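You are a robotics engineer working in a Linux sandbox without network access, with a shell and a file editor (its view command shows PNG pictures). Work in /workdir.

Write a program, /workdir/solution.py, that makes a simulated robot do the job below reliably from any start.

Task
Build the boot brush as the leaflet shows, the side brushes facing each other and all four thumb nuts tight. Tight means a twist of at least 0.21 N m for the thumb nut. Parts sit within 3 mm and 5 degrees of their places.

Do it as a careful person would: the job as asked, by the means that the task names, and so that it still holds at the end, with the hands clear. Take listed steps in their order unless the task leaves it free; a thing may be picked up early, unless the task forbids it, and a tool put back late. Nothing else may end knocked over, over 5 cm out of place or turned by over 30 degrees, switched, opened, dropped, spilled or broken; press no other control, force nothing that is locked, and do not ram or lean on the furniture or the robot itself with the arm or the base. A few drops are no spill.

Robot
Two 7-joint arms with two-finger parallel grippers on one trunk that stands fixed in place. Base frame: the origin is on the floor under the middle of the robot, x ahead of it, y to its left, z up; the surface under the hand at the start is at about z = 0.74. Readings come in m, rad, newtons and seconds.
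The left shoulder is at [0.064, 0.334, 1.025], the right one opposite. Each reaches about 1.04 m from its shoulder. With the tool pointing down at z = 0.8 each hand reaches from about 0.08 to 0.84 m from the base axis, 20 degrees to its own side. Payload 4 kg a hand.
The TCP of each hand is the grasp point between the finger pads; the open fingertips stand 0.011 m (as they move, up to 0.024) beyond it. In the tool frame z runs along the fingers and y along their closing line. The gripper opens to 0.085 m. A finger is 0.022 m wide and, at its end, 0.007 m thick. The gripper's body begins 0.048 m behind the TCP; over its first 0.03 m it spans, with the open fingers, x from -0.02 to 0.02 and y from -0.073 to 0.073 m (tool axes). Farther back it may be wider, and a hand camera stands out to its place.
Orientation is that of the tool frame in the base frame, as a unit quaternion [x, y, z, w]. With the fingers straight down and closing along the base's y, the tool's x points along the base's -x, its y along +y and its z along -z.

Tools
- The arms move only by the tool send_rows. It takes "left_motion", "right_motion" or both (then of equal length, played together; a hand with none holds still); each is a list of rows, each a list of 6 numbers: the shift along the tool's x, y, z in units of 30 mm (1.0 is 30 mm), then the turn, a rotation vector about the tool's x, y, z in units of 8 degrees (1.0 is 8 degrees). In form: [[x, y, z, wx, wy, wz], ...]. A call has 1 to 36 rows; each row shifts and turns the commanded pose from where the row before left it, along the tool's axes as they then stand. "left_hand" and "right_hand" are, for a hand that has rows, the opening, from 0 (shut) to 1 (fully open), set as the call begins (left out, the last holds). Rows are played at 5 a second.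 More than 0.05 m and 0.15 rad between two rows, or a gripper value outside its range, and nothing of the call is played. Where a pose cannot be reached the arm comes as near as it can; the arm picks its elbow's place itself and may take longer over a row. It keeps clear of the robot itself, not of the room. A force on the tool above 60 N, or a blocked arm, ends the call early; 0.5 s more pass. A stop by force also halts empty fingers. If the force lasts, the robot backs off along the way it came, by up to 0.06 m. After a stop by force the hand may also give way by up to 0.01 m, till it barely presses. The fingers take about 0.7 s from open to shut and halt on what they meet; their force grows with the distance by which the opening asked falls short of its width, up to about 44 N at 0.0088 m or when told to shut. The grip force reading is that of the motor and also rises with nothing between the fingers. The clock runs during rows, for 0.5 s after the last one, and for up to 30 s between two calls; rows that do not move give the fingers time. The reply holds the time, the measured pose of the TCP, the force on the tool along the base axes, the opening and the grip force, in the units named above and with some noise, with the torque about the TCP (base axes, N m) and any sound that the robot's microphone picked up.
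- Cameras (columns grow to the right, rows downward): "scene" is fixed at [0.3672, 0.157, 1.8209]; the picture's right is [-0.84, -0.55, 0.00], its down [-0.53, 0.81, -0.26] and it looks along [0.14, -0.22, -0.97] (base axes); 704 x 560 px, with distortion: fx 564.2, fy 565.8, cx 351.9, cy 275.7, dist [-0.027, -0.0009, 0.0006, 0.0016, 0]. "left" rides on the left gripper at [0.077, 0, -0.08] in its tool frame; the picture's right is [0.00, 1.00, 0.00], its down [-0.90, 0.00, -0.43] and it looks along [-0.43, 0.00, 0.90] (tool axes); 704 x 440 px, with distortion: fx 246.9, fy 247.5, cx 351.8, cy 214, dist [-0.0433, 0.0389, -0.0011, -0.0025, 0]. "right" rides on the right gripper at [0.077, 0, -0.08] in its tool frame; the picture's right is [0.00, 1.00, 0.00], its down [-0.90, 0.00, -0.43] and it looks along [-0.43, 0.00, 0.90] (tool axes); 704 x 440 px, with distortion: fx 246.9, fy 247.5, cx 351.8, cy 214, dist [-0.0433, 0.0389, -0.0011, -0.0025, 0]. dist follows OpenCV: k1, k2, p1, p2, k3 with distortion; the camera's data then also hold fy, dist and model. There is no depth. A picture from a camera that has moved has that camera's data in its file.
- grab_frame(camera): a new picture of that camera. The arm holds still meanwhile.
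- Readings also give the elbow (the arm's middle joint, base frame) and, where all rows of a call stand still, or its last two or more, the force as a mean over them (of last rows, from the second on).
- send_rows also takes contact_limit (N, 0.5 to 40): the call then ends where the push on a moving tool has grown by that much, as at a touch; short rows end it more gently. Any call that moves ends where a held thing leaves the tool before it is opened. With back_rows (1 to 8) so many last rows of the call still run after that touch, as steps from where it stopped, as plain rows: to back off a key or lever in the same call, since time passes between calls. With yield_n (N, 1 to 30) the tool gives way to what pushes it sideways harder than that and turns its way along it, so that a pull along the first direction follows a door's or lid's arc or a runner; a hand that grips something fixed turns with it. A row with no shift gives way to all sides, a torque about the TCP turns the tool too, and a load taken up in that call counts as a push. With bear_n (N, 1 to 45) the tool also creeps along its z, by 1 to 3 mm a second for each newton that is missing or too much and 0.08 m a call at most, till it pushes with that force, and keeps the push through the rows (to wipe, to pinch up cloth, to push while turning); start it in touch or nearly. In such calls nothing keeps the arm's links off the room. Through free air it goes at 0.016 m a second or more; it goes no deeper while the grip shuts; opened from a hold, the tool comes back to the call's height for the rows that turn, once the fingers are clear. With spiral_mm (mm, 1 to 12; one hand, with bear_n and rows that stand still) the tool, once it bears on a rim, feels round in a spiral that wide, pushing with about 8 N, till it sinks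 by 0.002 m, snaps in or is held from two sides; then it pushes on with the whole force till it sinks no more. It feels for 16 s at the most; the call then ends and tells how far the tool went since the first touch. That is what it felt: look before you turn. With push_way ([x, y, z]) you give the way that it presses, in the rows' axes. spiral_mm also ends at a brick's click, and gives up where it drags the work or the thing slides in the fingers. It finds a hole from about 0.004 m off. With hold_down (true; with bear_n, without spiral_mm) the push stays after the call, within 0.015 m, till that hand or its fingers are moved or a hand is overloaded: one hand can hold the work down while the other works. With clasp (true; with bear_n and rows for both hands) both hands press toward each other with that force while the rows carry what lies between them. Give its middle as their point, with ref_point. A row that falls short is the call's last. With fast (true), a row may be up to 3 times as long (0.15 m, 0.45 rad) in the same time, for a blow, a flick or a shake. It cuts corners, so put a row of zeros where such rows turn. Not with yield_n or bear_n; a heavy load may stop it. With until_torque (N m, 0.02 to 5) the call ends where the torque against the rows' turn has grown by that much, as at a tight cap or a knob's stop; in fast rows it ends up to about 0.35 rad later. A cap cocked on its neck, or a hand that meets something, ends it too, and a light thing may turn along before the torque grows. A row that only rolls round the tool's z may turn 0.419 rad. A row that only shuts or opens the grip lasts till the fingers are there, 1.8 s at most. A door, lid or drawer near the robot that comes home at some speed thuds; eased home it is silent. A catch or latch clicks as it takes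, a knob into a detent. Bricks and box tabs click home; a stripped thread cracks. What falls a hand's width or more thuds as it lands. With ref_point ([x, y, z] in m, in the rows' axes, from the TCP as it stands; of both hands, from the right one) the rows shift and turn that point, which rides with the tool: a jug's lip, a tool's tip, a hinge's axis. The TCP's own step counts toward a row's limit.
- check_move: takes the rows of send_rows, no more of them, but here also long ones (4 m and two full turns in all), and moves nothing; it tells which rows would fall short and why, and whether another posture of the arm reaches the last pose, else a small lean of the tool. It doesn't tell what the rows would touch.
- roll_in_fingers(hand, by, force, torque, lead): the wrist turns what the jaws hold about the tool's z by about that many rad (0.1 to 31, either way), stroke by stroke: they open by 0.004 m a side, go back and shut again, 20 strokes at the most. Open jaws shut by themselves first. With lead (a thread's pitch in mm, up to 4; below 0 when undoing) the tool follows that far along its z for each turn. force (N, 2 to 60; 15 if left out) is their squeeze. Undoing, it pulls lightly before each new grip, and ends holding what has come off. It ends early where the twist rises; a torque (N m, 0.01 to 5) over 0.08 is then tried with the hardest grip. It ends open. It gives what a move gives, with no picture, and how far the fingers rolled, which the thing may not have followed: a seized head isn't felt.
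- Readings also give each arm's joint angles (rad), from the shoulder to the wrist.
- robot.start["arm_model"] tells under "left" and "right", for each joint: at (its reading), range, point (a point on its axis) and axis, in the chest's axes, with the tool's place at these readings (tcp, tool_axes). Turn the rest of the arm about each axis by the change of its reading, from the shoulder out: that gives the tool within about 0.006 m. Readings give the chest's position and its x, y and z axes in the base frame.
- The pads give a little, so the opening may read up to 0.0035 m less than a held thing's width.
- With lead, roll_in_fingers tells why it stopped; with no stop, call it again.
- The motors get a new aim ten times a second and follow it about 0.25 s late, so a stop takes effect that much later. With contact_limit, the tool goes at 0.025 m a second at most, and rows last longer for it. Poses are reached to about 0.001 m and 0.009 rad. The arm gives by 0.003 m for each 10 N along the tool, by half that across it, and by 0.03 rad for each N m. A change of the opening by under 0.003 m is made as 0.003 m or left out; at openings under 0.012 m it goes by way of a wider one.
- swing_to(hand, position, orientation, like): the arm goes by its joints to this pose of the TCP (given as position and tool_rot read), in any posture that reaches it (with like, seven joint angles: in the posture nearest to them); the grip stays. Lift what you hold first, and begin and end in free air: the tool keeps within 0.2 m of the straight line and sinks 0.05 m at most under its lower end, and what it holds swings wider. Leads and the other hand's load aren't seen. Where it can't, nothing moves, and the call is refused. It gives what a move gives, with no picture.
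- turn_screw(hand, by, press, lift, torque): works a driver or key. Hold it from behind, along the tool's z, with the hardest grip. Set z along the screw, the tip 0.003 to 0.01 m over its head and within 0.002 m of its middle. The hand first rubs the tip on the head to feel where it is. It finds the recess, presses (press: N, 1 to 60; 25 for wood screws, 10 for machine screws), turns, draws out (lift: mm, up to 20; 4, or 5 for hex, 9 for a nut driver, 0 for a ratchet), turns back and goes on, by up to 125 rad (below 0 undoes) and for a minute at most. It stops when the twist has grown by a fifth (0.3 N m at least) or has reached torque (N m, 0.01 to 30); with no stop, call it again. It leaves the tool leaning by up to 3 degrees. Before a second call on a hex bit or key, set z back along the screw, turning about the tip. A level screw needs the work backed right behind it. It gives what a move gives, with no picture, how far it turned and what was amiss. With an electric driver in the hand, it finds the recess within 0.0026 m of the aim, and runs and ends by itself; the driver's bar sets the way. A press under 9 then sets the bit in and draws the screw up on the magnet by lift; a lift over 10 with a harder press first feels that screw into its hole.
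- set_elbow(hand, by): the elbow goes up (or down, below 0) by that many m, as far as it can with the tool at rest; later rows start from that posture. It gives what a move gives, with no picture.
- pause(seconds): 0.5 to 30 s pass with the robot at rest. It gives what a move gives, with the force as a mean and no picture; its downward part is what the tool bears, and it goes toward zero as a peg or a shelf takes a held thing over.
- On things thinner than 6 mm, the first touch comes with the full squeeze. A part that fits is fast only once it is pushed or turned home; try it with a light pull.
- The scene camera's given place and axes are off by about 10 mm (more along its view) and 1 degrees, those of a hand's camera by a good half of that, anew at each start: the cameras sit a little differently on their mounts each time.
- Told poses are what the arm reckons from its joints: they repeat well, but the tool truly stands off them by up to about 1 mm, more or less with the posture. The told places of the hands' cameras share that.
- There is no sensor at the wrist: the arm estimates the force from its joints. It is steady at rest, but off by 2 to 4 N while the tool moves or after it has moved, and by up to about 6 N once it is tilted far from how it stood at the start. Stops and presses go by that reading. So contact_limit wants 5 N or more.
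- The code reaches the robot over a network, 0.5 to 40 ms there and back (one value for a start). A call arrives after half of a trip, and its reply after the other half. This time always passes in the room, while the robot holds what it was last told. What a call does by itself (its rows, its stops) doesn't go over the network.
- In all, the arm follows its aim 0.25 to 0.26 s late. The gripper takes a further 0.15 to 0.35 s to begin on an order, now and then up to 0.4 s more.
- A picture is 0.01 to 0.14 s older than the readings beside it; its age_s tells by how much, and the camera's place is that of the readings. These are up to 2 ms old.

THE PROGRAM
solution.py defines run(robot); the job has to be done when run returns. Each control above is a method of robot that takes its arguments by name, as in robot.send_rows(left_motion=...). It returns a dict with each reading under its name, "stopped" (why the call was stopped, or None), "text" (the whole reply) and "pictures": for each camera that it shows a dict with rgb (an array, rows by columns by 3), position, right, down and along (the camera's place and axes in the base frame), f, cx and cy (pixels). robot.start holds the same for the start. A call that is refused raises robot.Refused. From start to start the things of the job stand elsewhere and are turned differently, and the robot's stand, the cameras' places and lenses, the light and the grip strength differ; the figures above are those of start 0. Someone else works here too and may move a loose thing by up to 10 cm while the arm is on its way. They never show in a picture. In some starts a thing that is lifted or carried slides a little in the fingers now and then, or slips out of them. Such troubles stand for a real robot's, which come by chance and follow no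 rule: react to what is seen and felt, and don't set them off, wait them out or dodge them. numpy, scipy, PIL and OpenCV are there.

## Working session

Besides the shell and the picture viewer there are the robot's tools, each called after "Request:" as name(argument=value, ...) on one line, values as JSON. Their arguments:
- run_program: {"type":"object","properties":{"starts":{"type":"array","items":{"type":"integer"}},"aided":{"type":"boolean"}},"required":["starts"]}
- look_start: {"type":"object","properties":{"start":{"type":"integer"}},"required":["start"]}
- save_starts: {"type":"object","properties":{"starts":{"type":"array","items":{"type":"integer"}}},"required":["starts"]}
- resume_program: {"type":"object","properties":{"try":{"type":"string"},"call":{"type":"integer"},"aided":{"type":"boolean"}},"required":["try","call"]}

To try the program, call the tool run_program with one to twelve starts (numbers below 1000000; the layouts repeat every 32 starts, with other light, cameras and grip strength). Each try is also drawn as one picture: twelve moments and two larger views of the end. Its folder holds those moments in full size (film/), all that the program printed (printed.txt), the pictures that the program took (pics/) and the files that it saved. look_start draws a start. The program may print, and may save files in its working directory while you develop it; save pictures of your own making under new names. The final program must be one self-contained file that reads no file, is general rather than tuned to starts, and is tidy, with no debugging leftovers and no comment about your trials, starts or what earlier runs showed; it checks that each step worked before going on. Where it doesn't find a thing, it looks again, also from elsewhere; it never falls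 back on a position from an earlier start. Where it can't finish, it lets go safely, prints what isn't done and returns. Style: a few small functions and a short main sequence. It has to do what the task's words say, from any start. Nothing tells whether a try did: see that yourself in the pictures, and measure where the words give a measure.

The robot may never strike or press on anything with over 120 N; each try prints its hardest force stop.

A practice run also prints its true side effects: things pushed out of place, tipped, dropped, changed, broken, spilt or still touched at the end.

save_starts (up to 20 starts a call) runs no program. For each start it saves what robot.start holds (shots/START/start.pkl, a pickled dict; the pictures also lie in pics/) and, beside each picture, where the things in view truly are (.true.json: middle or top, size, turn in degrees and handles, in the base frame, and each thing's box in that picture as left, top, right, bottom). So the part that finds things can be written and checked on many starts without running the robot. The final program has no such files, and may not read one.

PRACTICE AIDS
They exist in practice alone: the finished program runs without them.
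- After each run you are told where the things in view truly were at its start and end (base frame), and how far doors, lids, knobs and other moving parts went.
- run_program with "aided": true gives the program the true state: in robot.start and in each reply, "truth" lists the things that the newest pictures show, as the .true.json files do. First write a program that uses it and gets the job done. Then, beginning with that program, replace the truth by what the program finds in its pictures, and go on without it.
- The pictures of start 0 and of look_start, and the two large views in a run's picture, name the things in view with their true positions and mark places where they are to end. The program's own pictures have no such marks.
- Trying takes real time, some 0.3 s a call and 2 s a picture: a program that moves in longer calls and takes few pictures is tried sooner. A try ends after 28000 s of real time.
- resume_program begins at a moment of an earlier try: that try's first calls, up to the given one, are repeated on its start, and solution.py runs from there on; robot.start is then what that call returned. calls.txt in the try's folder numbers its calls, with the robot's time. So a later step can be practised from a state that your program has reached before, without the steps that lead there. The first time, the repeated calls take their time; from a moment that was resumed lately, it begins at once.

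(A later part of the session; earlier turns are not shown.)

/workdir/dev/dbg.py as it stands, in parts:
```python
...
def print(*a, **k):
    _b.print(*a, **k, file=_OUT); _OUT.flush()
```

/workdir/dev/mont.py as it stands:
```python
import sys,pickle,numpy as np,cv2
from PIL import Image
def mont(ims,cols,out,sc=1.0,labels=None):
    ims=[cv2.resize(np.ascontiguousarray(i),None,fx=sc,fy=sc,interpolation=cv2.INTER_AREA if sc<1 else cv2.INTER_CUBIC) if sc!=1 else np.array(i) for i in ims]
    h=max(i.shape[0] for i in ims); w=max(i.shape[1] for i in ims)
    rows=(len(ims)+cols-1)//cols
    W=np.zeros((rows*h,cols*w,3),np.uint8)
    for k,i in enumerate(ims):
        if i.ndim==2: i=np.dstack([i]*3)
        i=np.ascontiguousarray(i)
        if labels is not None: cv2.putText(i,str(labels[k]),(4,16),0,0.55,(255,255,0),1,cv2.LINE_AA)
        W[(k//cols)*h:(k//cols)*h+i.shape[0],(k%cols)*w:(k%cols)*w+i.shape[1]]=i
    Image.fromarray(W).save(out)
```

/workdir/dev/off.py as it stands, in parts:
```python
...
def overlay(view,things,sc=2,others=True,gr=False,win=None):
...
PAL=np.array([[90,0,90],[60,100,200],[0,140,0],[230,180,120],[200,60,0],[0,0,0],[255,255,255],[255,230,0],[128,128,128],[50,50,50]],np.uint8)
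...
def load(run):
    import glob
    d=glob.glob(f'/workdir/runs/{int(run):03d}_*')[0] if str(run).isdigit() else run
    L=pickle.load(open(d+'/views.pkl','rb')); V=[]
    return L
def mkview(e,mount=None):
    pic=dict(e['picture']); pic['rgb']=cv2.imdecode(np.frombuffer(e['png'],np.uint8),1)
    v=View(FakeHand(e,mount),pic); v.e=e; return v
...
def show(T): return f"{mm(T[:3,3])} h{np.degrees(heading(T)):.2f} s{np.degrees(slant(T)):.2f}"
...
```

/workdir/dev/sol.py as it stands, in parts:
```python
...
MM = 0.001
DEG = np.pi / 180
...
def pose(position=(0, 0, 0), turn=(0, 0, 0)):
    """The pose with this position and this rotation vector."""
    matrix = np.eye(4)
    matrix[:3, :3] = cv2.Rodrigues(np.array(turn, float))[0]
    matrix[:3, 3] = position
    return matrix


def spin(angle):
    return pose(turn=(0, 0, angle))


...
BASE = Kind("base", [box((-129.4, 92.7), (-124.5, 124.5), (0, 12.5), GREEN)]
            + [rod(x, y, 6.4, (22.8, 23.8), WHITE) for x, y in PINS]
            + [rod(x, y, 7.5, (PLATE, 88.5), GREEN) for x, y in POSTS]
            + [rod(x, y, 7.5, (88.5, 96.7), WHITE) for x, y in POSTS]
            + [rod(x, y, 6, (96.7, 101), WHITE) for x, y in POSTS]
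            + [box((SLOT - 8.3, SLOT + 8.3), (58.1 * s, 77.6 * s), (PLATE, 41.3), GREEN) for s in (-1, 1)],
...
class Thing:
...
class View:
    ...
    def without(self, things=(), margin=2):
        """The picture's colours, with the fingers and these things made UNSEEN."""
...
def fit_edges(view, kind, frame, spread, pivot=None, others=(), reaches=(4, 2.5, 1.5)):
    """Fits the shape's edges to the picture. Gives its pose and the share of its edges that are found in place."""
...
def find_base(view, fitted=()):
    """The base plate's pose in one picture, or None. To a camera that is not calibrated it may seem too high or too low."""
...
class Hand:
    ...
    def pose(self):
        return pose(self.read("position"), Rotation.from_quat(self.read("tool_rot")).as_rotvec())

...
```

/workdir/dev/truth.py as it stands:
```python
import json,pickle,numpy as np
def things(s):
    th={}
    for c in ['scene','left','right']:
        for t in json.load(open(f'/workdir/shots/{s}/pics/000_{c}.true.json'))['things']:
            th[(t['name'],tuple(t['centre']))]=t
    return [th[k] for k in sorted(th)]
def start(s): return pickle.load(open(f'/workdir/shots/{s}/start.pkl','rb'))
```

```bash
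cd /workdir; for f in dbg stub drop trace short; do echo "#### $f"; cat dev/$f.py; done; echo '#### off'; cat dev/off.py
```

```text
#### dbg
# ---- development harness (not part of the final program)
import pickle, time as _time, traceback as _tb
np.set_printoptions(precision=4, suppress=True, linewidth=200)
_LOG = []
_NOTE = {}
_view_init = View.__init__
def _logged(self, hand, picture, *a, **k):
    _view_init(self, hand, picture, *a, **k)
    import sys
    fr = sys._getframe(1); names = []
    while fr and len(names) < 4:
        names.append(fr.f_code.co_name); fr = fr.f_back
    self.index = len(_LOG)
    _LOG.append(dict(side=hand.side, reading={k: v for k, v in hand.reading.items() if k not in ('pictures', 'arm_model', 'text', 'truth')},
                     picture={k: v for k, v in picture.items() if k != 'rgb'}, png=cv2.imencode('.webp', picture['rgb'], [cv2.IMWRITE_WEBP_QUALITY, 101])[1].tobytes(),
                     mount=hand.mount.copy(), where='<'.join(names), note=dict(_NOTE), truth=_NOTE.get('truth')))
View.__init__ = _logged
def dump():
    pickle.dump(_LOG, open('views.pkl', 'wb'))
def mm(x): return np.round(np.asarray(x) * 1000, 2)
def show(T): return f"{mm(T[:3,3])} h{np.degrees(heading(T)):.2f} s{np.degrees(slant(T)):.2f}"
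def delta(A, B):
    D = inv(A) @ B
    return f"{mm(D[:3,3])} {np.round(np.degrees(turn_of(D)),2)}"
import builtins as _b
_OUT = open('log.txt', 'w')
def print(*a, **k):
    _b.print(*a, **k, file=_OUT); _OUT.flush()
#### stub
def ring(bench, hand, place):
    """Views of a place from all round."""
    views = []
    for h in (hand, bench.hands[hand is bench.hands[0]]):
        bench.call(h)
        for yaw in np.arange(4) * np.pi / 2 + (h is not hand) * np.pi / 4:
            tool = tool_at((*place[:2], TABLE + 0.15), yaw) @ pose((0.01, 0, 0))
            tool = h.within_reach(tool)
            if h.reaches(tool):
                h.travel(tool, FULL_OPENING)
                views.append(h.look())
    return views
def note_state(bench, views, lost):
    for v in views:
        _LOG[v.index]['fall'] = dict(kind=lost.kind.name, pose=lost.pose, base=bench.base.pose, fitted=[(t.kind.name, t.pose) for t in bench.fitted],
                                     loose=[(t.kind.name, t.pose) for t in bench.loose], n=views[0].index)
def find_fallen(bench, hand, lost):
    print("FALLEN", lost.kind.name, show(lost.pose), "base", show(bench.base.pose))
    hand.rise()
    views = ring(bench, hand, lost.middle)
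    note_state(bench, views, lost)
    print("   now", _true(lost))
    raise RuntimeError("fallen")
#### drop
def tighten(hand, grip): pass
def find_fallen(bench, hand, lost):
    print("FALLEN", lost.kind.name, show(lost.pose), "base", show(bench.base.pose))
    hand.rise()
    views = ring(bench, hand, lost.middle)
    note_state(bench, views, lost)
    name={'spacer':'post spacer'}.get(lost.kind.name,lost.kind.name)
    known=[t.middle for t in bench.things() if t.kind.name==lost.kind.name]+_DROPPED
    c=[t for v in views for t in _LOG[v.index]['truth'] if t['name']==name and all(norm(np.array(t['centre'])-k)>.008 for k in known)]
    print("   now", c[:1], mm(np.array(c[0]['centre'])-lost.middle) if c else '')
    for v in views: _LOG[v.index]['fall']['truth']=c[0] if c else None
    if c: _DROPPED.append(np.array(c[0]['centre']))
    raise Dropped()
class Dropped(Exception): pass
_DROPPED=[]
def run(robot):
    rng=np.random.default_rng(int(abs(robot.start['left_joint angles'][0])*1e3+robot.start['pictures']['left']['f']*100))
    n=[0,1,2,3,3,4,6,8,9,10,10,11][rng.integers(12)]; print("N",n)
    bench=Bench(robot); bench.survey(); bench.search()
    while not seats_in_reach(bench.hands,bench.base.pose): draw_base_near(bench)
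    try:
        for kind,seat in SEATS[:n]: fit_part(bench,kind,seat)
    except Dropped: n+=1
    rest=SEATS[n:]; order=sorted(range(len(rest)),key=lambda k:([x[0] for x in rest[:k]].count(rest[k][0]),k))[:7]
    for k in order:
        kind,seat=rest[k]
        try:
            plan=approach(bench,choose_plan(bench,kind,seat)); take(bench,plan); hand=plan.hand
            goal=raised(plan.goal@plan.grip,(kind.entry+11)*MM if plan.seating else 25*MM)
            rows=hand.rows(hand.route(goal),25*MM); cut=int(rng.uniform(.25,1.1)*len(rows))
            hand.send(rows[:cut])
            lost=carried(hand.pose,[hand.load])[0]; hand.load=None
            ahead=[[*r[:2],0,*r[3:]] for r in rows[cut:cut+3]]
            hand.send(ahead+[STILL]*8,hand.width+8*MM)
            find_fallen(bench,hand,lost)
        except Dropped: pass
        except Setback as e:
            print("Setback:",e)
            try: recover(bench)
            except Dropped: pass
#### trace
# ---- development tracing
import functools as _ft
class _Proxy:
    def __init__(s, robot): s._r=robot; s.start=robot.start; s.Refused=robot.Refused; s.n=0
    def __getattr__(s, name):
        f=getattr(s._r, name)
        def call(**k):
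            r=f(**k); s.n+=1
            if name!='check_move' and 'time' in r: _NOTE['time']=r['time']
            if r.get('truth') is not None and name=='grab_frame': _NOTE['truth']=r['truth']
            if name in ('grab_frame','check_move','pause'): return r
            side='left' if ('left_motion' in k or k.get('hand')=='left') else 'right'
            opts={a:(round(b,3) if isinstance(b,float) else b) for a,b in k.items() if not a.endswith('_motion') and a not in ('push_way','position','orientation','like','hand')}
            extra=r['text'].split('\n')[0][:160] if (name!='send_rows' or 'spiral_mm' in k) else ''
            print(f"    #{s.n} t{r['time']:.0f} {side[0]} {name if name!='send_rows' else len(k[side+'_motion'])} {opts or ''} p{np.round(np.array(r[side+'_position'])*1000,1)} w{r[side+'_width']*1000:.1f} F{np.round(r[side+'_force'],1)}", ('STOP '+r['stopped'][:50]) if r['stopped'] else '', r.get('sound') or '', r.get('fingers rolled',''), r[side+'_joint angles'] if name=='swing_to' else '', [x for x in r['text'].split('\n') if 'ound' in x and 'round' not in x] or '')
            return r
        return call
_TN={'sole brush':'sole brush','mud bar':'mud bar','spacer':'post spacer','side brush':'side brush','thumb nut':'thumb nut','base':'boot brush base','bar block':'bar block'}
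def _true(thing):
    c=[t for t in (_NOTE.get('truth') or []) if t['name']==_TN[thing.kind.name]]
    if not c: return 'no truth'
    m=apply(thing.pose,(BAR if thing.kind is RACK else thing.kind).middle)
    t=min(c,key=lambda t:norm(np.array(t['centre'])-m))
    return f"true-est {mm(np.array(t['centre'])-m)} yaw {t.get('yaw')} tilt {t.get('tilt')}"
def _wrap(name, before=None, after=None, owner=None):
    space=globals()
    f=getattr(owner,name) if owner else space[name]
    @_ft.wraps(f)
    def g(*a,**k):
        t0=_time.process_time()
        b=before(*a,**k) if before else None
        try: r=f(*a,**k)
        except Setback as e:
            print(f"  {name} SETBACK {e}"); raise
        if after: print(f"  {name} [v{len(_LOG)-1} cpu{_time.process_time()-t0:.1f}]", after(r,b,*a,**k))
        return r
    setattr(owner,name,g) if owner else space.__setitem__(name,g)
def _plan(p): return f"{p.hand.side} {p.part.kind.name} at {show(p.part.pose)} lean {np.degrees(slant(p.grip@DOWN)):.0f} off {mm(p.grip[:3,3])} seating {p.seating} goal {show(p.goal)} cost {p.cost:.2f}"
_fit_edges=fit_edges
def fit_edges(*a,**k):
    r=_fit_edges(*a,**k); _NOTE['edges']=round(float(r[1]),2); return r
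def _things(b): return ''.join(f"\n      {t.kind.name} {show(t.pose)}" for t in [b.base]+b.loose)
_wrap('survey',after=lambda r,b,s:_things(s)+f" missing {[k.name for k in s.missing()]} foreign {s.foreign.sum()}",owner=Bench)
_wrap('calibrate',after=lambda r,b,s,h:f"{h.side} {delta(CAMERA,h.mount)} base {show(s.base.pose)}",owner=Bench)
_wrap('observe',before=lambda s,v:[(t,t.pose) for t in s.loose],after=lambda r,b,s,v:f"{len(s.loose)}"+''.join(f" GONE {t.kind.name} {show(p)}" for t,p in b if t not in s.loose)+''.join(f" NEW {t.kind.name} {show(t.pose)}" for t in s.loose if t not in [x for x,_ in b])+''.join(f" MOVED {t.kind.name} {delta(p,t.pose)}" for t,p in b if norm(t.pose[:3,3]-p[:3,3])>.005),owner=Bench)
_wrap('choose_plan',after=lambda r,b,*a:_plan(r))
_wrap('approach',after=lambda r,b,*a:_plan(r)+' '+_true(r.part))
_wrap('check_load',before=lambda v,*a:v.hand.load.pose,after=lambda r,b,v,*a:f"{v.hand.load.kind.name} slid(tool axes) {delta(np.eye(4),v.hand.load.pose@inv(b))} edges {_NOTE.get('edges')} "+_true(v.load[0]))
_wrap('refit_base',after=lambda r,b,bench,view,base,seat,*a:f"seat moved {delta(base@seat,r@seat)} edges {_NOTE['edges']}")
_wrap('press_down',after=lambda r,b,*a:f"above {r*1000:.1f}")
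def _cs(bench,view,base,part):
    _LOG[view.index]['seat']=(base,part.kind.name,part.pose,[(t.kind.name,t.pose) for t in bench.fitted])
_wrap('check_seat',before=_cs,after=lambda r,b,bench,view,base,part:f"{r} "+_true(Thing(part.kind,base@part.pose)))
_wrap('draw_base_near',after=lambda r,b,bench:show(bench.base.pose))
_wrap('fit_part',before=lambda b,k,s:print(f"== {k.name} {mm(s[:3,3])}"))
_wrap('recover',before=lambda b,*a:print("== recover"))
_run=run
def run(robot):
    t0=_time.time()
    try: _run(_Proxy(robot))
    except Exception: print(_tb.format_exc()); _b.print("EXC")
    finally:
        print('END sim',_NOTE.get('time'),'real',_time.time()-t0); dump()
#### short
def tighten(hand, grip):
    hand.move(raised(grip, 7 * MM))
    hand.reading = hand.robot.roll_in_fingers(hand=hand.side, by=3, torque=TWIST, lead=PITCH)
#### off
import sys,pickle,time; sys.path.insert(0,'/workdir/dev')
import numpy as np, cv2
from sol import *
import sol
from mont import mont
from truth import things as true_things, start
np.set_printoptions(precision=4, suppress=True, linewidth=200)
class Rob:
    def __init__(s,st): s.start=st
def overlay(view,things,sc=2,others=True,gr=False,win=None):
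    im=cv2.resize(view.rgb.astype(np.uint8),None,fx=sc,fy=sc,interpolation=cv2.INTER_CUBIC)
    if gr:
        cs=cv2.findContours(cv2.resize((view.without(margin=0)==0).astype(np.uint8),None,fx=sc,fy=sc,interpolation=cv2.INTER_NEAREST),cv2.RETR_LIST,cv2.CHAIN_APPROX_NONE)[0]; cv2.drawContours(im,cs,-1,(255,255,0),1)
    for t in things:
        e,p,n=edges_in_sight(view,t.kind,t.pose,[o for o in things if o is not t] if others else [])
        for q in p: cv2.circle(im,tuple((((q+.5)*sc-.5)*16).astype(int)),12 if sc<4 else 20,(255,0,0),-1,cv2.LINE_AA,4)
    if win is not None:
        c,r=win; x,y=((np.array(c)+.5)*sc).astype(int); r=np.broadcast_to(r,2)
        im=cv2.warpAffine(im,np.float32([[1,0,r[0]-x],[0,1,r[1]-y]]),(int(2*r[0]),int(2*r[1])))
    return im
PAL=np.array([[90,0,90],[60,100,200],[0,140,0],[230,180,120],[200,60,0],[0,0,0],[255,255,255],[255,230,0],[128,128,128],[50,50,50]],np.uint8)
class FakeHand(Hand):
    def __init__(s,e,mount=None):
        s.side=e['side']; s.reading=e['reading']; s.mount=e['mount'] if mount is None else mount; s.sign=1 if s.side=='left' else -1
        s.shoulder=np.array([0.064,0.334*s.sign,1.025]); s.load=None
def load(run):
    import glob
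    d=glob.glob(f'/workdir/runs/{int(run):03d}_*')[0] if str(run).isdigit() else run
    L=pickle.load(open(d+'/views.pkl','rb')); V=[]
    return L
def mkview(e,mount=None):
    pic=dict(e['picture']); pic['rgb']=cv2.imdecode(np.frombuffer(e['png'],np.uint8),1)
    v=View(FakeHand(e,mount),pic); v.e=e; return v
def mm(x): return np.round(np.asarray(x) * 1000, 2)
def show(T): return f"{mm(T[:3,3])} h{np.degrees(heading(T)):.2f} s{np.degrees(slant(T)):.2f}"
def delta(A, B):
    D = inv(A) @ B
    return f"{mm(D[:3,3])} {np.round(np.degrees(turn_of(D)),2)}"
KINDS={'boot brush base':BASE,'sole brush':SOLE,'mud bar':BAR,'post spacer':SPACER,'side brush':SIDE,'thumb nut':NUT,'bar block':BLOCK}
def from_truth(t):
    k=KINDS[t['name']]; yaw=np.radians(t['yaw']+{BASE:90,SIDE:-90,BLOCK:90}.get(k,0)); f=spin(yaw)
    f[:2,3]=np.array(t['centre'][:2])-apply(f,k.middle)[:2]; f[2,3]=t['foot_top_z'][0]-(.008 if k is BAR else 0); return Thing(k,k.resting(np.array(t['centre']),yaw,-6) if k is SIDE and t['tilt']==6 else f)
def layout(s):
    th=[from_truth(t) for t in true_things(s) if t['name'] in KINDS and t['name']!='bar block']
    th+=[Thing(BLOCK,t.pose) for t in th if t.kind is BAR]
    return th
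BYNAME={k.name:k for k in (BASE,SOLE,BAR,BLOCK,SPACER,SIDE,NUT)}
import glob
def views_of(d):
    L=pickle.load(open(d+'/views.pkl','rb')); M={e['side']:e['final_mount'] for e in L if 'final_mount' in e}
    return [mkview(e,M.get(e['side'])) for e in L]
def survey_dirs(): return sorted(glob.glob('/workdir/runs/019*')+glob.glob('/workdir/runs/020*'))
def racked(s):
    th=layout(s%32)
    return [Thing(RACK,t.pose) if t.kind is BLOCK else t for t in th if t.kind is not BAR]
def err(kind,a,b):
    d=norm((apply(a,kind.middle)-apply(b,kind.middle))[:2])*1000
    r=abs(wrap((heading(a)-heading(b))*2*np.pi/kind.period))*kind.period/2/np.pi/DEG if kind.period else 0
    return d,r
def view_of(d,k):
    L=pickle.load(open(d+'/views.pkl','rb')); M={e['side']:e['final_mount'] for e in L if 'final_mount' in e}
    return mkview(L[k],M.get(L[k]['side']))
def true_of(e,kind):
    n={'spacer':'post spacer','base':'boot brush base'}.get(kind.name,kind.name)
    return [t for t in e['truth'] if t['name']==n]
def true_thing(e,kind,near):
    t=min(true_of(e,kind),key=lambda t:norm(np.array(t['centre'])-near)); k=BAR if kind is RACK else kind
    f=spin(np.radians(t['yaw']+{BASE:90,SIDE:-90,BLOCK:90}.get(k,0))); f[:3,3]=np.array(t['centre'])-apply(f,k.middle); return Thing(kind,f),t
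```

```bash
cd /workdir; ls runs | tail -30; ls runs/023_start248; tail -25 runs/023_start248/log.txt; tail -20 runs/023_start248/printed.txt
```

```text
021_start206
021_start207
021_start208
021_start209
021_start210
021_start211
022_start212
022_start213
022_start214
022_start215
022_start216
022_start217
022_start218
022_start219
022_start220
022_start221
022_start222
022_start223
023_start225
023_start227
023_start230
023_start231
023_start232
023_start239
023_start245
023_start246
023_start248
023_start249
023_start251
023_start253
calls.txt
film
film.png
log.txt
pics
printed.txt
solution.py
views.pkl
    #37 t111 l 18  p[ 479.2  529.7 1050.8] w85.2 F[-0.5 -0.5 -0.4]     
    #38 t116 r 19 {'right_hand': 0.282} p[ 668.2 -227.4  880.8] w24.0 F[ 0.4  0.4 -0.9]     
    #40 t123 r 4 {'contact_limit': 10} p[ 667.2 -226.6  782.2] w24.0 F[ 0.3  0.5 -0.8]     
    #41 t125 r 5 {'right_hand': 0.0} p[ 666.8 -226.7  782.4] w8.1 F[-1.9 -0.6 -0.3]     
    #42 t129 r 18  p[ 612.3 -245.4  782.3] w8.1 F[17.6  8.8 -1.6]     
    #43 t131 r 5 {'right_hand': 0.282} p[ 612.4 -245.4  782.3] w23.7 F[ 0.2  0.7 -0.9]     
    #44 t133 r 4  p[ 606.3 -249.4  881.8] w23.7 F[ 0.4  0.3 -0.9]     
  draw_base_near [v17 cpu4.3] [ 676.56 -212.88  740.  ] h-3.61 s0.00
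    #46 t137 r 6 {'right_hand': 0.282} p[ 612.7 -244.8  880.4] w23.7 F[-0.5  1.6 -0.8]     
  draw_base_near SETBACK the base is not where it was
Traceback (most recent call last):
  File "solution.py", line 1451, in run
    try: _run(_Proxy(robot))
         ~~~~^^^^^^^^^^^^^^^
  File "solution.py", line 1371, in run
    while not seats_in_reach(bench.hands,bench.base.pose): draw_base_near(bench)
                                                           ~~~~~~~~~~~~~~^^^^^^^
  File "solution.py", line 1423, in g
    try: r=f(*a,**k)
           ~^^^^^^^^
  File "solution.py", line 1088, in draw_base_near
    raise Setback("the base is not where it was")
<run_path>.Setback: the base is not where it was

END sim 136.6 real 242.59163641929626
EXC
```

```bash
cd /workdir; head -c 4500 runs/023_start248/log.txt | tail -c 3500; echo; grep -E "^(N |Setback|Not done|The boot|FALLEN|   now|[A-Za-z]*Error|END)" runs/023_*/log.txt | sed -e 's/runs.023_start//; s/.log.txt//; s/base .*//' -e "s/'name': //; s/'size.*'yaw'/yaw/; s/'foot_top_z'.*\]}\]//" | cut -c1-170
```

```text
 1029.9] w85.2 F[-0.6  0.7 -0.6]     
    #10 t26 r 9 {'right_hand': 1.0} p[ 700.3 -299.8 1030.2] w85.2 F[0.3 0.1 0.4]     
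    #12 t39 r 26  p[ 683.8 -307.2  940.3] w85.2 F[ 0.5 -0.3 -1. ]     
    #14 t41 r 7  p[ 715.  -187.3  909.7] w85.2 F[-0.3  0.2  0.3]     
    #16 t45 r 15  p[ 714.3 -187.7  909.9] w85.2 F[ 0.3  1.1 -0.3]     
    #18 t49 r 15  p[ 714.5 -187.7  910.1] w85.2 F[0.3 0.9 0.1]     
    #20 t52 r 15  p[ 714.  -187.2  910.2] w85.2 F[-0.5  1.1 -0.8]     
    #22 t55 r 7  p[ 683.6 -307.5  939.5] w85.2 F[-0.4  0.1  0. ]     
  calibrate [v9 cpu13.3] right [ 1.29 -3.44 13.14] [-0.07  0.77  0.03] base [ 729.11 -191.66  740.  ] h-0.23 s0.00
    #24 t71 r 17  p[ 480.  -529.9 1051.2] w85.2 F[-0.3  1.7 -1.3]     
    #25 t77 l 27  p[577.8  12.6 940.6] w85.2 F[-0.4  0.5  1. ]     
    #27 t79 l 7  p[ 606.1 -108.9  910.1] w85.2 F[-0.4  1.6  0.7]     
    #29 t83 l 15  p[ 606.6 -107.2  910.9] w85.2 F[-0.7  0.5  1.6]     
    #31 t87 l 15  p[ 606.7 -108.3  909.2] w85.2 F[-0.6  0.4 -0.5]     
    #33 t90 l 15  p[ 606.8 -108.4  910.7] w85.2 F[ 0.2  0.7 -0.2]     
    #35 t93 l 7  p[576.7  11.7 940.2] w85.2 F[0.8 0.7 0.6]     
  calibrate [v15 cpu11.0] left [-1.63 -1.47 -3.03] [-0.34 -0.11 -0.15] base [ 729.87 -191.13  740.  ] h-0.18 s0.00
  survey [v15 cpu36.4] 
      base [ 729.87 -191.13  740.  ] h-0.18 s0.00
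      side brush [694.14  -3.25 741.41] h-179.17 s6.00
      side brush [ 808.   -445.33  741.41] h20.26 s6.00
      sole brush [534.5  -10.67 740.  ] h114.61 s0.00
      sole brush [592.89 228.65 740.  ] h114.64 s0.00
      sole brush [748.61 104.45 740.  ] h5.92 s0.00
      mud bar [815.25 239.74 740.  ] h79.22 s0.00
      thumb nut [ 490.77 -464.89  740.  ] h0.00 s0.00
      thumb nut [ 520.05 -521.12  740.  ] h0.00 s0.00
      thumb nut [ 671.87 -453.35  740.  ] h0.00 s0.00
      thumb nut [ 871.19 -292.81  740.  ] h0.00 s0.00
      spacer [ 504.47 -387.48  740.  ] h0.00 s0.00
      spacer [ 503.15 -219.7   740.  ] h0.00 s0.00
      spacer [ 617.54 -384.41  740.  ] h0.00 s0.00
      spacer [ 662.88 -372.18  740.  ] h0.00 s0.00 missing [] foreign 25883
    #37 t111 l 18  p[ 479.2  529.7 1050.8] w85.2 F[-0.5 -0.5 -0.4]     
    #38 t116 r 19 {'right_hand': 0.282} p[ 668.2 -227.4  880.8] w24.0 F[ 0.4  0.4 -0.9]     
    #40 t123 r 4 {'contact_limit': 10} p[ 667.2 -226.6  782.2] w24.0 F[ 0.3  0.5 -0.8]     
    #41 t125 r 5 {'right_hand': 0.0} p[ 666.8 -226.7  782.4] w8.1 F[-1.9 -0.6 -0.3]     
    #42 t129 r 18  p[ 612.3 -245.4  782.3] w8.1 F[17.6  8.8 -1.6]     
    #43 t131 r 5 {'right_hand': 0.282} p[ 612.4 -245.4  782.3] w23.7 F[ 0.2  0.7 -0.9]     
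    #44 t133 r 4  p[ 606.3 -249.4  881.8] w23.7 F[ 0.4  0.3 -0.9]     
  draw_base_near [v17 cpu4.3] [ 676.56 -212.88  740.  ] h-3.61 s0.00
    #46 t137 r 6 {'right_hand': 0.282} p[ 612.7 -244.8  880.4] w23.7 F[-0.5  1.6 -0.8]     
  draw_base_near SETBACK the base is not where it was
Traceback (most recent call last):
  File "solution.py", line 1451, in run
    try: _run(_Proxy(robot))
         ~~~~^^^^^^^^^^^^^^^
  File "solution.py", line 1371, in run
    while not seats_in_reach(bench.hands,bench.base.pose): draw_base_near(bench)
                                                           ~~~~~~~~~~~~~~^^^^^^^
  File "solution.py", line 1423, in g
    try: r=f(*a,**k)
           ~^^^^^^^^
  File "solution.py", line 1088, in draw_base_near
    raise Setback("the base is not where it was")
<run_path>.Setback: the base is not where it was

END sim 136.6 real 242.59163641929626

225:N 4
225:Setback: the mud bar does not go home.
225:Setback: the mud bar slipped out of the fingers.
225:FALLEN mud bar [576.55 139.11 844.14] h-171.90 s1.15 
225:   now [{'mud bar', 'centre': [0.561, 0.137, 0.791], yaw: -171.0, 'tilt': 12,  [-15.01  -2.42 -84.14]
225:FALLEN spacer [769.58  58.66 857.45] h-44.96 s0.20 
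225:   now [{'post spacer', 'centre': [0.781, 0.038, 0.751], yaw: -155.0, 'tilt': 90,  [  11.45  -20.71 -123.65]
225:FALLEN side brush [539.97 137.53 857.54] h-131.48 s0.11 
225:   now [{'side brush', 'centre': [0.504, 0.084, 0.816], yaw: 2.0, 'tilt': 15,  [-46.82 -43.97 -61.56]
225:FALLEN thumb nut [491.95  46.37 854.4 ] h51.59 s0.47 
225:   now [] 
225:FALLEN spacer [ 518.04 -223.74  855.73] h-155.51 s0.41 
225:   now [] 
225:FALLEN side brush [ 631.55 -140.95  857.36] h88.43 s4.79 
225:   now [] 
225:Setback: the thumb nut slipped out of the fingers
225:FALLEN thumb nut [ 469.27 -367.88  827.2 ] h15.06 s0.34 
225:   now [] 
225:FALLEN spacer [746.83 -88.77 924.79] h43.53 s0.23 
225:   now [] 
225:END sim 701.8 real 770.7031807899475
227:N 3
227:FALLEN mud bar [672.72  78.49 849.09] h-73.17 s0.81 
227:   now [{'mud bar', 'centre': [0.649, 0.067, 0.808], yaw: -70.0, 'tilt': 23,  [-23.78 -11.06 -72.08]
227:FALLEN spacer [ 542.63 -198.21  856.23] h140.01 s0.11 
227:   now [{'post spacer', 'centre': [0.547, -0.172, 0.771], yaw: -92.0, 'tilt': 0,  [   4.38   26.24 -102.43]
227:FALLEN side brush [ 613.98 -173.11  856.36] h14.59 s0.94 
227:   now [{'side brush', 'centre': [0.663, 0.127, 0.76], yaw: 80.0, 'tilt': 1,  [  52.99  286.04 -116.27]
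227:Setback: the thumb nut slipped out of the fingers
227:FALLEN thumb nut [ 565.37 -438.56  855.8 ] h-176.79 s0.47 
227:   now [] 
227:FALLEN spacer [ 520.43 -308.39  855.73] h-169.45 s0.36 
227:   now [] 
227:Setback: the fingers met something on their way round the side brush
227:Setback: the thumb nut slipped out of the fingers
227:FALLEN thumb nut [ 549.39 -432.53  816.7 ] h0.00 s0.41 
227:   now [] 
227:END sim 539.3 real 506.0591435432434
230:N 8
230:FALLEN side brush [ 544.85 -306.83  855.8 ] h-12.62 s2.07 
230:   now [{'side brush', 'centre': [0.566, -0.226, 0.804], yaw: -106.0, 'tilt': 129,  [ 17.94  65.97 -71.28]
230:FALLEN thumb nut [ 477.54 -332.    854.8 ] h-172.20 s0.11 
230:   now [{'thumb nut', 'centre': [0.482, -0.301, 0.748], yaw: -178.0, 'tilt': 0,  [   4.44   31.   -115.05]
230:FALLEN side brush [652.33  -6.81 900.92] h171.51 s0.26 
230:   now [{'side brush', 'centre': [0.644, 0.022, 0.767], yaw: 139.0, 'tilt': 90,  [  -6.14   43.23 -153.86]
230:FALLEN thumb nut [ 628.33 -218.59  892.7 ] h-120.51 s0.26 
230:   now [{'thumb nut', 'centre': [0.629, -0.177, 0.797], yaw: 10.0, 'tilt': 122,  [   0.71   41.6  -103.95]
230:FALLEN thumb nut [ 605.23 -280.83  855.6 ] h-134.31 s0.16 
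230:   now [] 
230:FALLEN thumb nut [678.13 -85.15 851.6 ] h58.92 s0.11 
230:   now [] 
230:END sim 705.4 real 704.6367592811584
231:N 3
231:FALLEN mud bar [485.98 -55.77 854.47] h-92.92 s0.36 
231:   now [{'mud bar', 'centre': [0.479, -0.081, 0.773], yaw: -91.0, 'tilt': 36,  [  -6.88  -25.06 -112.47]
231:FALLEN spacer [ 501.61 -200.89  854.73] h-164.94 s0.11 
231:   now [{'post spacer', 'centre': [0.502, -0.201, 0.771], yaw: -72.0, 'tilt': 0,  [   0.39   -0.14 -100.93]
231:FALLEN side brush [573.75  16.1  856.88] h-5.86 s4.37 
231:   now [{'side brush', 'centre': [0.565, -0.038, 0.821], yaw: 74.0, 'tilt': 90,  [-10.42 -69.99 -54.72]
231:FALLEN thumb nut [ 501.21 -202.06  856.6 ] h-165.41 s0.11 
231:   now [{'thumb nut', 'centre': [0.502, -0.201, 0.845], yaw: -104.0, 'tilt': 0,  [  0.79   1.04 -19.85]
231:FALLEN spacer [ 463.11 -219.    855.73] h-177.94 s0.16 
231:   now [{'post spacer', 'centre': [0.47, -0.202, 0.771], yaw: -119.0, 'tilt': 0,  [   6.86   16.96 -101.93]
231:FALLEN side brush [562.99 -92.28 855.83] h178.17 s0.16 
231:   now [{'side brush', 'centre': [0.566, -0.026, 0.819], yaw: 69.0, 'tilt': 82,  [  3.44  80.74 -56.86]
231:FALLEN thumb nut [ 504.02 -176.34  854.6 ] h-161.47 s0.26 
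231:   now [{'thumb nut', 'centre': [0.504, -0.149, 0.802], yaw: -34.0, 'tilt': 0,  [  0.01  27.33 -60.85]
231:END sim 648.6 real 585.842371225357
232:N 9
232:Setback: the fingers missed the spacer.
232:FALLEN side brush [621.91 -96.6  856.98] h6.99 s0.47 
232:   now [{'side brush', 'centre': [0.606, -0.053, 0.817], yaw: 98.0, 'tilt': 69,  [-14.17  29.05 -59.86]
232:FALLEN thumb nut [588.84 201.64 859.14] h14.93 s0.39 
232:   now [{'thumb nut', 'centre': [0.594, 0.168, 0.748], yaw: -46.0, 'tilt': 0,  [   5.11  -33.65 -119.39]
232:FALLEN thumb nut [ 681.67 -333.81  855.8 ] h-177.25 s0.41 
232:   now [{'thumb nut', 'centre': [0.675, -0.313, 0.748], yaw: 7.0, 'tilt': 0,  [  -6.62   20.78 -116.05]
232:FALLEN thumb nut [554.68 -12.45 856.2 ] h-144.83 s0.11 
232:   now [{'thumb nut', 'centre': [0.545, 0.007, 0.801], yaw: 52.0, 'tilt': 0,  [ -9.69  19.46 -63.45]
232:FALLEN thumb nut [ 581.35 -140.54  855.7 ] h-158.44 s0.41 
232:   now [{'thumb nut', 'centre': [1.011, 0.088, 0.015], yaw: 56.0, 'tilt': 90,  [ 429.6   228.5  -848.95]
232:END sim 819.3 real 855.7089929580688
239:N 10
239:FALLEN thumb nut [ 641.09 -191.15  854.8 ] h26.71 s0.36 
239:   now [{'thumb nut', 'centre': [0.584, -0.119, 0.776], yaw: -108.0, 'tilt': 91,  [-57.07  72.11 -87.05]
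239:FALLEN thumb nut [ 452.09 -402.57  857.2 ] h-173.58 s0.46 
239:   now [{'thumb nut', 'centre': [0.452, -0.391, 0.748], yaw: 92.0, 'tilt': 0,  [  -0.09   11.64 -117.45]
239:FALLEN thumb nut [679.69 -60.54 853.1 ] h-152.71 s0.11 
239:   now [{'thumb nut', 'centre': [0.679, -0.061, 0.845], yaw: 131.0, 'tilt': 0,  [ -0.69  -0.44 -16.35]
239:FALLEN thumb nut [ 467.01 -230.19  855.3 ] h11.25 s0.23 
239:   now [{'thumb nut', 'centre': [0.472, -0.217, 0.748], yaw: 129.0, 'tilt': 0,  [   5.02   13.19 -115.55]
239:END sim 658.6 real 703.7626583576202
245:N 6
245:Setback: the sole brush is not where it was.
245:FALLEN spacer [ 572.89 -332.01  855.93] h-162.39 s0.11 
245:   now [{'post spacer', 'centre': [0.603, -0.33, 0.751], yaw: 52.0, 'tilt': 90,  [  30.11    2.04 -122.13]
245:FALLEN side brush [ 530.14 -189.5   856.59] h-68.81 s0.11 
245:   now [{'side brush', 'centre': [0.582, -0.194, 0.779], yaw: 90.0, 'tilt': 85,  [ 38.32  -9.77 -97.56]
245:FALLEN thumb nut [ 438.24 -478.81  856.4 ] h-179.54 s0.26 
245:   now [{'thumb nut', 'centre': [0.443, -0.452, 0.748], yaw: -43.0, 'tilt': 0,  [   4.74   26.78 -116.65]
245:FALLEN spacer [ 640.93 -153.63  856.03] h-157.52 s0.26 
245:   now [{'post spacer', 'centre': [0.64, -0.14, 0.771], yaw: 29.0, 'tilt': 0,  [  -0.99   13.58 -102.23]
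245:FALLEN side brush [751.05  48.84 949.21] h116.90 s6.14 
245:   now [{'side brush', 'centre': [0.726, 0.044, 0.76], yaw: -156.0, 'tilt': 6,  [ -10.28    2.65 -207.54]
245:FALLEN thumb nut [497.56 -53.37 856.  ] h22.84 s0.16 
245:   now [{'thumb nut', 'centre': [0.5, -0.043, 0.801], yaw: 116.0, 'tilt': 0,  [  2.43  10.35 -63.25]
245:FALLEN thumb nut [ 610.66 -164.82  854.9 ] h-165.41 s0.26 
245:   now [{'thumb nut', 'centre': [0.667, -0.182, 0.755], yaw: 68.0, 'tilt': 90,  [  56.33  -17.21 -108.15]
245:END sim 614.5 real 595.5478844642639
246:N 2
246:FALLEN sole brush [514.43 126.3  856.52] h-32.63 s0.23 
246:   now [{'sole brush', 'centre': [0.51, 0.033, 0.777], yaw: -177.0, 'tilt': 114,  [ -4.41 -93.23 -99.02]
246:FALLEN mud bar [679.56  96.59 887.72] h-142.96 s3.02 
246:   now [{'mud bar', 'centre': [0.684, 0.048, 0.75], yaw: -148.0, 'tilt': 93,  [   3.16  -49.61 -168.68]
246:FALLEN spacer [ 559.08 -115.55  856.73] h118.56 s0.11 
246:   now [{'post spacer', 'centre': [0.588, 0.036, 0.765], yaw: 126.0, 'tilt': 90,  [  28.95  151.53 -108.93]
246:FALLEN side brush [560.17 148.18 858.47] h175.09 s5.96 
246:   now [{'side brush', 'centre': [0.566, 0.122, 0.766], yaw: -97.0, 'tilt': 13,  [   7.09   -9.74 -110.86]
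246:FALLEN thumb nut [ 546.15 -165.58  855.6 ] h40.13 s0.11 
246:   now [{'thumb nut', 'centre': [0.587, -0.149, 0.755], yaw: 102.0, 'tilt': 146,  [  40.86   16.59 -108.85]
246:FALLEN spacer [ 474.   -250.19  856.63] h31.32 s0.36 
246:   now [{'post spacer', 'centre': [0.435, -0.189, 0.751], yaw: -138.0, 'tilt': 90,  [ -39.11   61.19 -122.83]
246:FALLEN side brush [ 544.63 -153.47  859.66] h-134.37 s4.24 
246:   now [{'side brush', 'centre': [0.583, -0.208, 0.76], yaw: -86.0, 'tilt': 6,  [  27.44  -43.07 -118.61]
246:END sim 558.8 real 515.7139556407928
248:N 3
248:END sim 136.6 real 242.59163641929626
249:N 3
249:Setback: the sole brush slipped out of the fingers.
249:FALLEN sole brush [764.1  303.54 977.09] h117.93 s0.14 
249:   now [{'sole brush', 'centre': [0.762, 0.344, 0.759], yaw: 120.0, 'tilt': 0,  [  -2.06   40.44 -237.59]
249:FALLEN spacer [ 445.3  -256.66  855.53] h-161.94 s0.26 
249:   now [{'post spacer', 'centre': [0.355, -0.064, 0.751], yaw: -31.0, 'tilt': 90,  [ -90.23  192.64 -121.73]
249:FALLEN side brush [ 552.81 -120.96  858.9 ] h-36.03 s2.57 
249:   now [{'side brush', 'centre': [0.611, -0.105, 0.76], yaw: 88.0, 'tilt': 6,  [  48.81    4.01 -118.38]
249:Setback: the thumb nut slipped out of the fingers
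249:FALLEN thumb nut [ 597.34 -351.5   827.3 ] h-179.89 s0.11 
249:   now [{'thumb nut', 'centre': [0.601, -0.371, 0.755], yaw: 11.0, 'tilt': 90,  [  3.64 -19.5  -80.55]
249:Setback: the fingers missed the spacer
249:FALLEN side brush [559.97 149.85 851.72] h-179.77 s0.41 
249:   now [{'side brush', 'centre': [0.56, 0.135, 0.774], yaw: -90.0, 'tilt': 1,  [  0.09  -0.27 -97.66]
249:FALLEN thumb nut [411.68  56.05 856.6 ] h-45.03 s0.11 
249:   now [{'thumb nut', 'centre': [0.141, 0.087, 0.054], yaw: -136.0, 'tilt': 0,  [-270.68   30.94 -810.85]
249:FALLEN spacer [620.8  -50.82 851.53] h-105.21 s0.36 
249:   now [{'post spacer', 'centre': [0.62, -0.05, 0.771], yaw: -6.0, 'tilt': 0,  [ -0.84   0.92 -97.73]
249:END sim 625.0 real 605.3171508312225
251:N 6
251:FALLEN spacer [654.79 -64.43 855.63] h-136.42 s0.47 
251:   now [] 
251:FALLEN side brush [615.53 226.19 858.69] h-25.35 s4.15 
251:   now [] 
251:FALLEN thumb nut [546.56 -50.04 853.1 ] h-151.18 s0.34 
251:   now [] 
251:FALLEN spacer [707.24  67.29 858.76] h50.38 s1.30 
251:   now [] 
251:FALLEN side brush [647.78 -56.48 860.39] h137.26 s3.23 
251:   now [{'side brush', 'centre': [0.634, 0.25, 0.767], yaw: -18.0, 'tilt': 90,  [  -3.87  318.23 -112.73]
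251:FALLEN thumb nut [ 582.19 -203.87  856.7 ] h-171.51 s0.26 
251:   now [{'thumb nut', 'centre': [0.546, -0.05, 0.845], yaw: 68.0, 'tilt': 0,  [-36.22 153.85 -19.95]
251:FALLEN thumb nut [ 501.6  -210.57  855.5 ] h18.19 s0.26 
251:   now [] 
251:END sim 722.7 real 676.6719706058502
253:N 2
253:FALLEN sole brush [596.77 -87.18 856.62] h86.60 s0.23 
253:   now [{'sole brush', 'centre': [0.591, -0.106, 0.778], yaw: -101.0, 'tilt': 19,  [ -5.72 -18.88 -98.12]
253:FALLEN mud bar [676.19 113.28 848.77] h-147.48 s0.26 
253:   now [{'mud bar', 'centre': [0.673, 0.07, 0.742], yaw: -164.0, 'tilt': 90,  [  -3.09  -43.19 -137.77]
253:FALLEN spacer [ 465.89 -200.88  851.93] h-160.19 s0.11 
253:   now [{'post spacer', 'centre': [0.466, -0.201, 0.771], yaw: -109.0, 'tilt': 0,  [  0.14  -0.11 -98.13]
253:FALLEN side brush [ 574.37 -345.06  859.19] h15.54 s2.43 
253:   now [{'side brush', 'centre': [0.563, -0.301, 0.767], yaw: -115.0, 'tilt': 90,  [  -6.83   29.58 -111.68]
253:FALLEN thumb nut [ 454.97 -346.21  855.8 ] h-170.24 s0.26 
253:   now [{'thumb nut', 'centre': [0.428, -0.407, 0.748], yaw: -52.0, 'tilt': 0,  [ -26.95  -60.82 -116.05]
253:FALLEN spacer [ 618.56 -134.11  856.13] h-132.82 s0.11 
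253:   now [{'post spacer', 'centre': [0.703, -0.178, 0.751], yaw: 106.0, 'tilt': 90,  [  84.42  -43.85 -122.33]
253:FALLEN side brush [561.48 -16.3  850.95] h169.39 s0.21 
253:   now [{'side brush', 'centre': [0.545, -0.039, 0.806], yaw: -11.0, 'tilt': 90,  [-13.84  -8.39 -64.91]
253:END sim 551.1 real 510.82572174072266
```

```bash
cd /workdir; grep -h swing_to runs/023_*/log.txt | cut -c1-220 | head -30; grep -E "^(Setback|Not done|The boot|FALLEN|   now|[A-Za-z]*Error|END)" runs/02[12]_*/log.txt | sed -e 's/runs.02._start//; s/.log.txt//; s/base .*//' | cut -c1-170
```

```text
    #3 t20 r swing_to  p[ 479.8 -530.8 1049.8] w85.3 F[-0.7 -0.9  0.1]    [-0.449, 0.38, 0.003, 1.368, -0.005, 1.393, 0.311] 
    #3 t20 r swing_to  p[ 480.1 -529.6 1050.3] w85.3 F[-1.9  0.  -0.9]    [-0.436, 0.38, 0.012, 1.368, -0.002, 1.395, 0.304] 
    #3 t20 r swing_to  p[ 479.9 -530.1 1049.5] w85.1 F[ 0.7 -0.2  1.2]    [-0.422, 0.379, 0.037, 1.374, -0.012, 1.389, 0.314] 
200:Not done: the 
200:END sim 213.8 real 270.52843022346497
201:Setback: the sole brush is not where it was.
201:Setback: the left arm was stopped on its way: row 25 (left hand): the held thing left the tool
201:Setback: no sole brush is to be seen.
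201:Setback: no sole brush is to be seen.
201:Setback: no sole brush is to be seen.
201:Setback: no sole brush is to be seen.
201:Setback: no sole brush is to be seen.
201:Setback: no sole brush is to be seen.
201:Setback: no sole brush is to be seen.
201:Not done: a sole brush could not be fitted.
201:END sim 592.8 real 662.4201829433441
202:Not done: the 
202:END sim 112.6 real 165.48599076271057
203:Setback: the sole brush does not keep still.
203:Setback: the spacer does not keep still.
203:Setback: the spacer does not keep still.
203:Setback: the spacer does not keep still.
203:Setback: the spacer does not keep still.
203:Setback: the spacer does not keep still.
203:Setback: the spacer does not keep still.
203:Setback: the spacer does not keep still.
203:Setback: the spacer does not keep still.
203:Not done: a spacer could not be fitted.
203:END sim 415.0 real 560.4187393188477
204:Setback: the spacer does not keep still.
204:Setback: the thumb nut does not keep still.
204:Setback: the thumb nut does not keep still.
204:Setback: the right arm was stopped on its way: row 8 (right hand): the held thing left the tool
204:Setback: the thumb nut does not keep still.
204:Setback: the thumb nut does not keep still.
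204:Setback: the thumb nut is not where it was.
204:Setback: the thumb nut does not keep still.
204:Setback: the thumb nut does not keep still.
204:Setback: the thumb nut does not keep still.
204:The boot brush is built.
204:END sim 787.8 real 1116.56068277359
205:Setback: the sole brush is not where it was.
205:Setback: the mud bar does not sit in the fingers as it should.
205:Not done: still holding.
205:END sim 258.0 real 348.072829246521
206:Setback: the spacer does not keep still.
206:Setback: the spacer does not keep still.
206:Setback: the spacer does not keep still.
206:Setback: the spacer does not keep still.
206:Setback: the spacer does not keep still.
206:Setback: the thumb nut does not keep still.
206:Setback: the thumb nut does not keep still.
206:Setback: the thumb nut does not keep still.
206:Setback: the thumb nut does not keep still.
206:Setback: the thumb nut does not keep still.
206:Setback: the thumb nut does not keep still.
206:Setback: the thumb nut does not keep still.
206:Setback: the thumb nut does not keep still.
206:Setback: the thumb nut does not keep still.
206:Setback: the thumb nut does not keep still.
206:Setback: the thumb nut does not keep still.
206:Setback: the thumb nut does not keep still.
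206:Setback: the thumb nut does not keep still.
206:Setback: the thumb nut does not keep still.
206:Setback: the thumb nut does not keep still.
206:Setback: the thumb nut does not keep still.
206:Not done: a thumb nut could not be fitted.
206:END sim 863.3 real 1137.2759265899658
207:Setback: the thumb nut does not keep still.
207:Setback: the thumb nut does not keep still.
207:Setback: the thumb nut does not keep still.
207:Setback: the thumb nut does not keep still.
207:Setback: the thumb nut does not keep still.
207:Setback: the thumb nut does not keep still.
207:Setback: the thumb nut does not keep still.
207:Setback: the thumb nut does not keep still.
207:Setback: the thumb nut does not keep still.
207:Setback: the thumb nut does not keep still.
207:Setback: the thumb nut does not keep still.
207:Setback: the thumb nut does not keep still.
207:Setback: the thumb nut does not keep still.
207:Not done: a thumb nut could not be fitted.
207:END sim 641.3 real 877.9221134185791
208:Setback: the sole brush is not where it was.
208:Setback: the left arm was stopped on its way: row 10 (left hand): the held thing left the tool
208:Setback: no mud bar is to be seen.
208:Setback: no mud bar is to be seen.
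208:Setback: no mud bar is to be seen.
208:Setback: no mud bar is to be seen.
208:Setback: no mud bar is to be seen.
208:Setback: no mud bar is to be seen.
208:Setback: no mud bar is to be seen.
208:Not done: a mud bar could not be fitted.
208:END sim 633.4 real 725.6331634521484
209:Not done: the right camera could not be calibrated.
209:END sim 56.0 real 77.9215579032898
210:Setback: the left arm fell short of its goal.
210:Not done: still holding.
210:END sim 157.8 real 254.33433032035828
211:Setback: the sole brush is not where it was.
211:Setback: the spacer does not keep still.
211:Setback: the spacer does not keep still.
211:Setback: the spacer does not keep still.
211:Setback: the spacer does not keep still.
211:Setback: the spacer does not keep still.
211:Setback: the spacer does not keep still.
211:Setback: the spacer does not keep still.
211:Setback: the spacer does not keep still.
211:Setback: the spacer does not keep still.
211:Setback: the spacer does not keep still.
211:Setback: the spacer does not keep still.
211:Setback: the thumb nut does not keep still.
211:Setback: the thumb nut does not keep still.
211:Setback: the thumb nut does not keep still.
211:Setback: the thumb nut does not keep still.
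211:Setback: the thumb nut does not keep still.
211:Setback: the thumb nut does not keep still.
211:Setback: the thumb nut does not keep still.
211:Setback: the thumb nut does not keep still.
211:Setback: the thumb nut does not keep still.
211:Setback: the thumb nut does not keep still.
211:Setback: the thumb nut does not keep still.
211:Not done: a thumb nut could not be fitted.
211:END sim 906.6 real 1210.5160932540894
212:Setback: the mud bar slipped out of the fingers.
212:FALLEN mud bar [451.63 -17.05 764.48] h91.30 s0.47 
212:   now true-est [ -2.41   0.92 -18.48] yaw -89.0 tilt 0
212:RuntimeError: fallen
212:END sim 252.0 real 319.286084651947
213:Setback: the right arm fell short of its goal.
213:Setback: the right arm fell short of its goal.
213:Setback: the right arm fell short of its goal.
213:Setback: the right arm fell short of its goal.
213:Setback: the right arm fell short of its goal.
213:Setback: the right arm fell short of its goal.
213:Setback: the right arm fell short of its goal.
213:Setback: the right arm fell short of its goal.
213:Not done: a sole brush could not be fitted.
213:END sim 139.1 real 193.72045612335205
214:Setback: the mud bar is not where it was.
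214:Setback: the mud bar is not where it was.
214:Setback: the mud bar is not where it was.
214:Setback: the mud bar is not where it was.
214:Setback: the mud bar is not where it was.
214:Setback: the mud bar is not where it was.
214:Setback: the mud bar is not where it was.
214:Setback: the mud bar is not where it was.
214:Not done: a mud bar could not be fitted.
214:END sim 218.3 real 285.0779330730438
215:Setback: the sole brush does not go home.
215:The boot brush is built.
215:END sim 1362.9 real 2060.8981564044952
216:Setback: the 
216:Setback: the 
216:Setback: the 
216:Setback: the 
216:Setback: the 
216:Setback: the 
216:Setback: the 
216:Not done: a sole brush could not be fitted.
216:END sim 145.3 real 220.37203001976013
217:Setback: the sole brush cannot be taken as planned.
217:Setback: the sole brush is not where it was.
217:Setback: the sole brush is not where it was.
217:Setback: the sole brush is not where it was.
217:Setback: the sole brush is not where it was.
217:Setback: the sole brush is not where it was.
217:Setback: the sole brush is not where it was.
217:Setback: the sole brush is not where it was.
217:Not done: a sole brush could not be fitted.
217:END sim 190.3 real 261.73752546310425
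218:Setback: the sole brush is not where it was.
218:Setback: the left arm was stopped on its way: stopped in row 12 (left hand): the held thing left the tool; the commanded pose is now the measured one.
218:Not done: the sole brush slipped out of the fingers.
218:END sim 174.9 real 250.61575984954834
219:Setback: the sole brush is not where it was.
219:Setback: the sole brush is not where it was.
219:Setback: the sole brush is not where it was.
219:Setback: the sole brush is not where it was.
219:Setback: the sole brush is not where it was.
219:Setback: the sole brush is not where it was.
219:Setback: the sole brush is not where it was.
219:Setback: the sole brush is not where it was.
219:Not done: a sole brush could not be fitted.
219:END sim 220.3 real 285.9297127723694
220:Setback: the left arm was stopped on its way: stopped in row 4 (left hand): the held thing left the tool; the commanded pose is now the measured one.
220:Not done: the sole brush slipped out of the fingers.
220:END sim 106.8 real 163.30043411254883
221:Setback: the sole brush is not where it was.
221:Setback: the sole brush slipped out of the fingers.
221:FALLEN sole brush [483.91 127.74 856.42] h-80.10 s0.36 
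221:   now true-est [   3.02   79.36 -116.92] yaw 127.0 tilt 0
221:RuntimeError: fallen
221:END sim 178.7 real 238.17229342460632
222:Setback: the spacer is not where it was.
222:Setback: the thumb nut slipped out of the fingers.
222:FALLEN thumb nut [ 478.49 -120.01  866.3 ] h29.43 s0.47 
222:   now true-est [  -4.55  -53.02 -126.55] yaw -69.0 tilt 0
222:RuntimeError: fallen
222:END sim 708.5 real 937.602835893631
223:Setback: the sole brush is not where it was.
223:Setback: the sole brush cannot be taken as planned.
223:Setback: the fingers met something on their way round the sole brush.
223:Setback: the fingers met something on their way round the sole brush.
223:Setback: the spacer is not where it was.
223:The boot brush is built.
223:END sim 1321.0 real 2010.856597661972
```

```bash
cd /workdir; cat > dev/t43.py <<'E'
from off import *
L=pickle.load(open('/workdir/runs/023_start248/views.pkl','rb'))
ims=[]
for k in (17,18):
    v=mkview(L[k]); f=find_base(v); print(k,None if f is None else show(f))
    b=pose((.67656,-.21288,.74))@spin(-3.61*DEG)
    f2,e=fit_edges(v,BASE,b,np.array([10 * MM, 10 * MM, 6 * MM, 0.7 * DEG, 0.7 * DEG, 5 * DEG]),reaches=(6,4,2.5,1.5)); print(show(f2),e)
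    ims.append(np.vstack([overlay(v,[Thing(BASE,f if f is not None else b)],1),PAL[v.without()]]))
cv2.imwrite('/tmp/a.png',np.hstack(ims)[...,::-1])
E
cd dev; python3 t43.py
```

```text
17 [ 676.56 -212.88  739.96] h-3.61 s0.13
[ 676.56 -212.88  739.97] h-3.61 s0.13 0.839622641509434
18 None
[ 676.98 -213.02  740.24] h-3.63 s0.09 0.845691382765531
```

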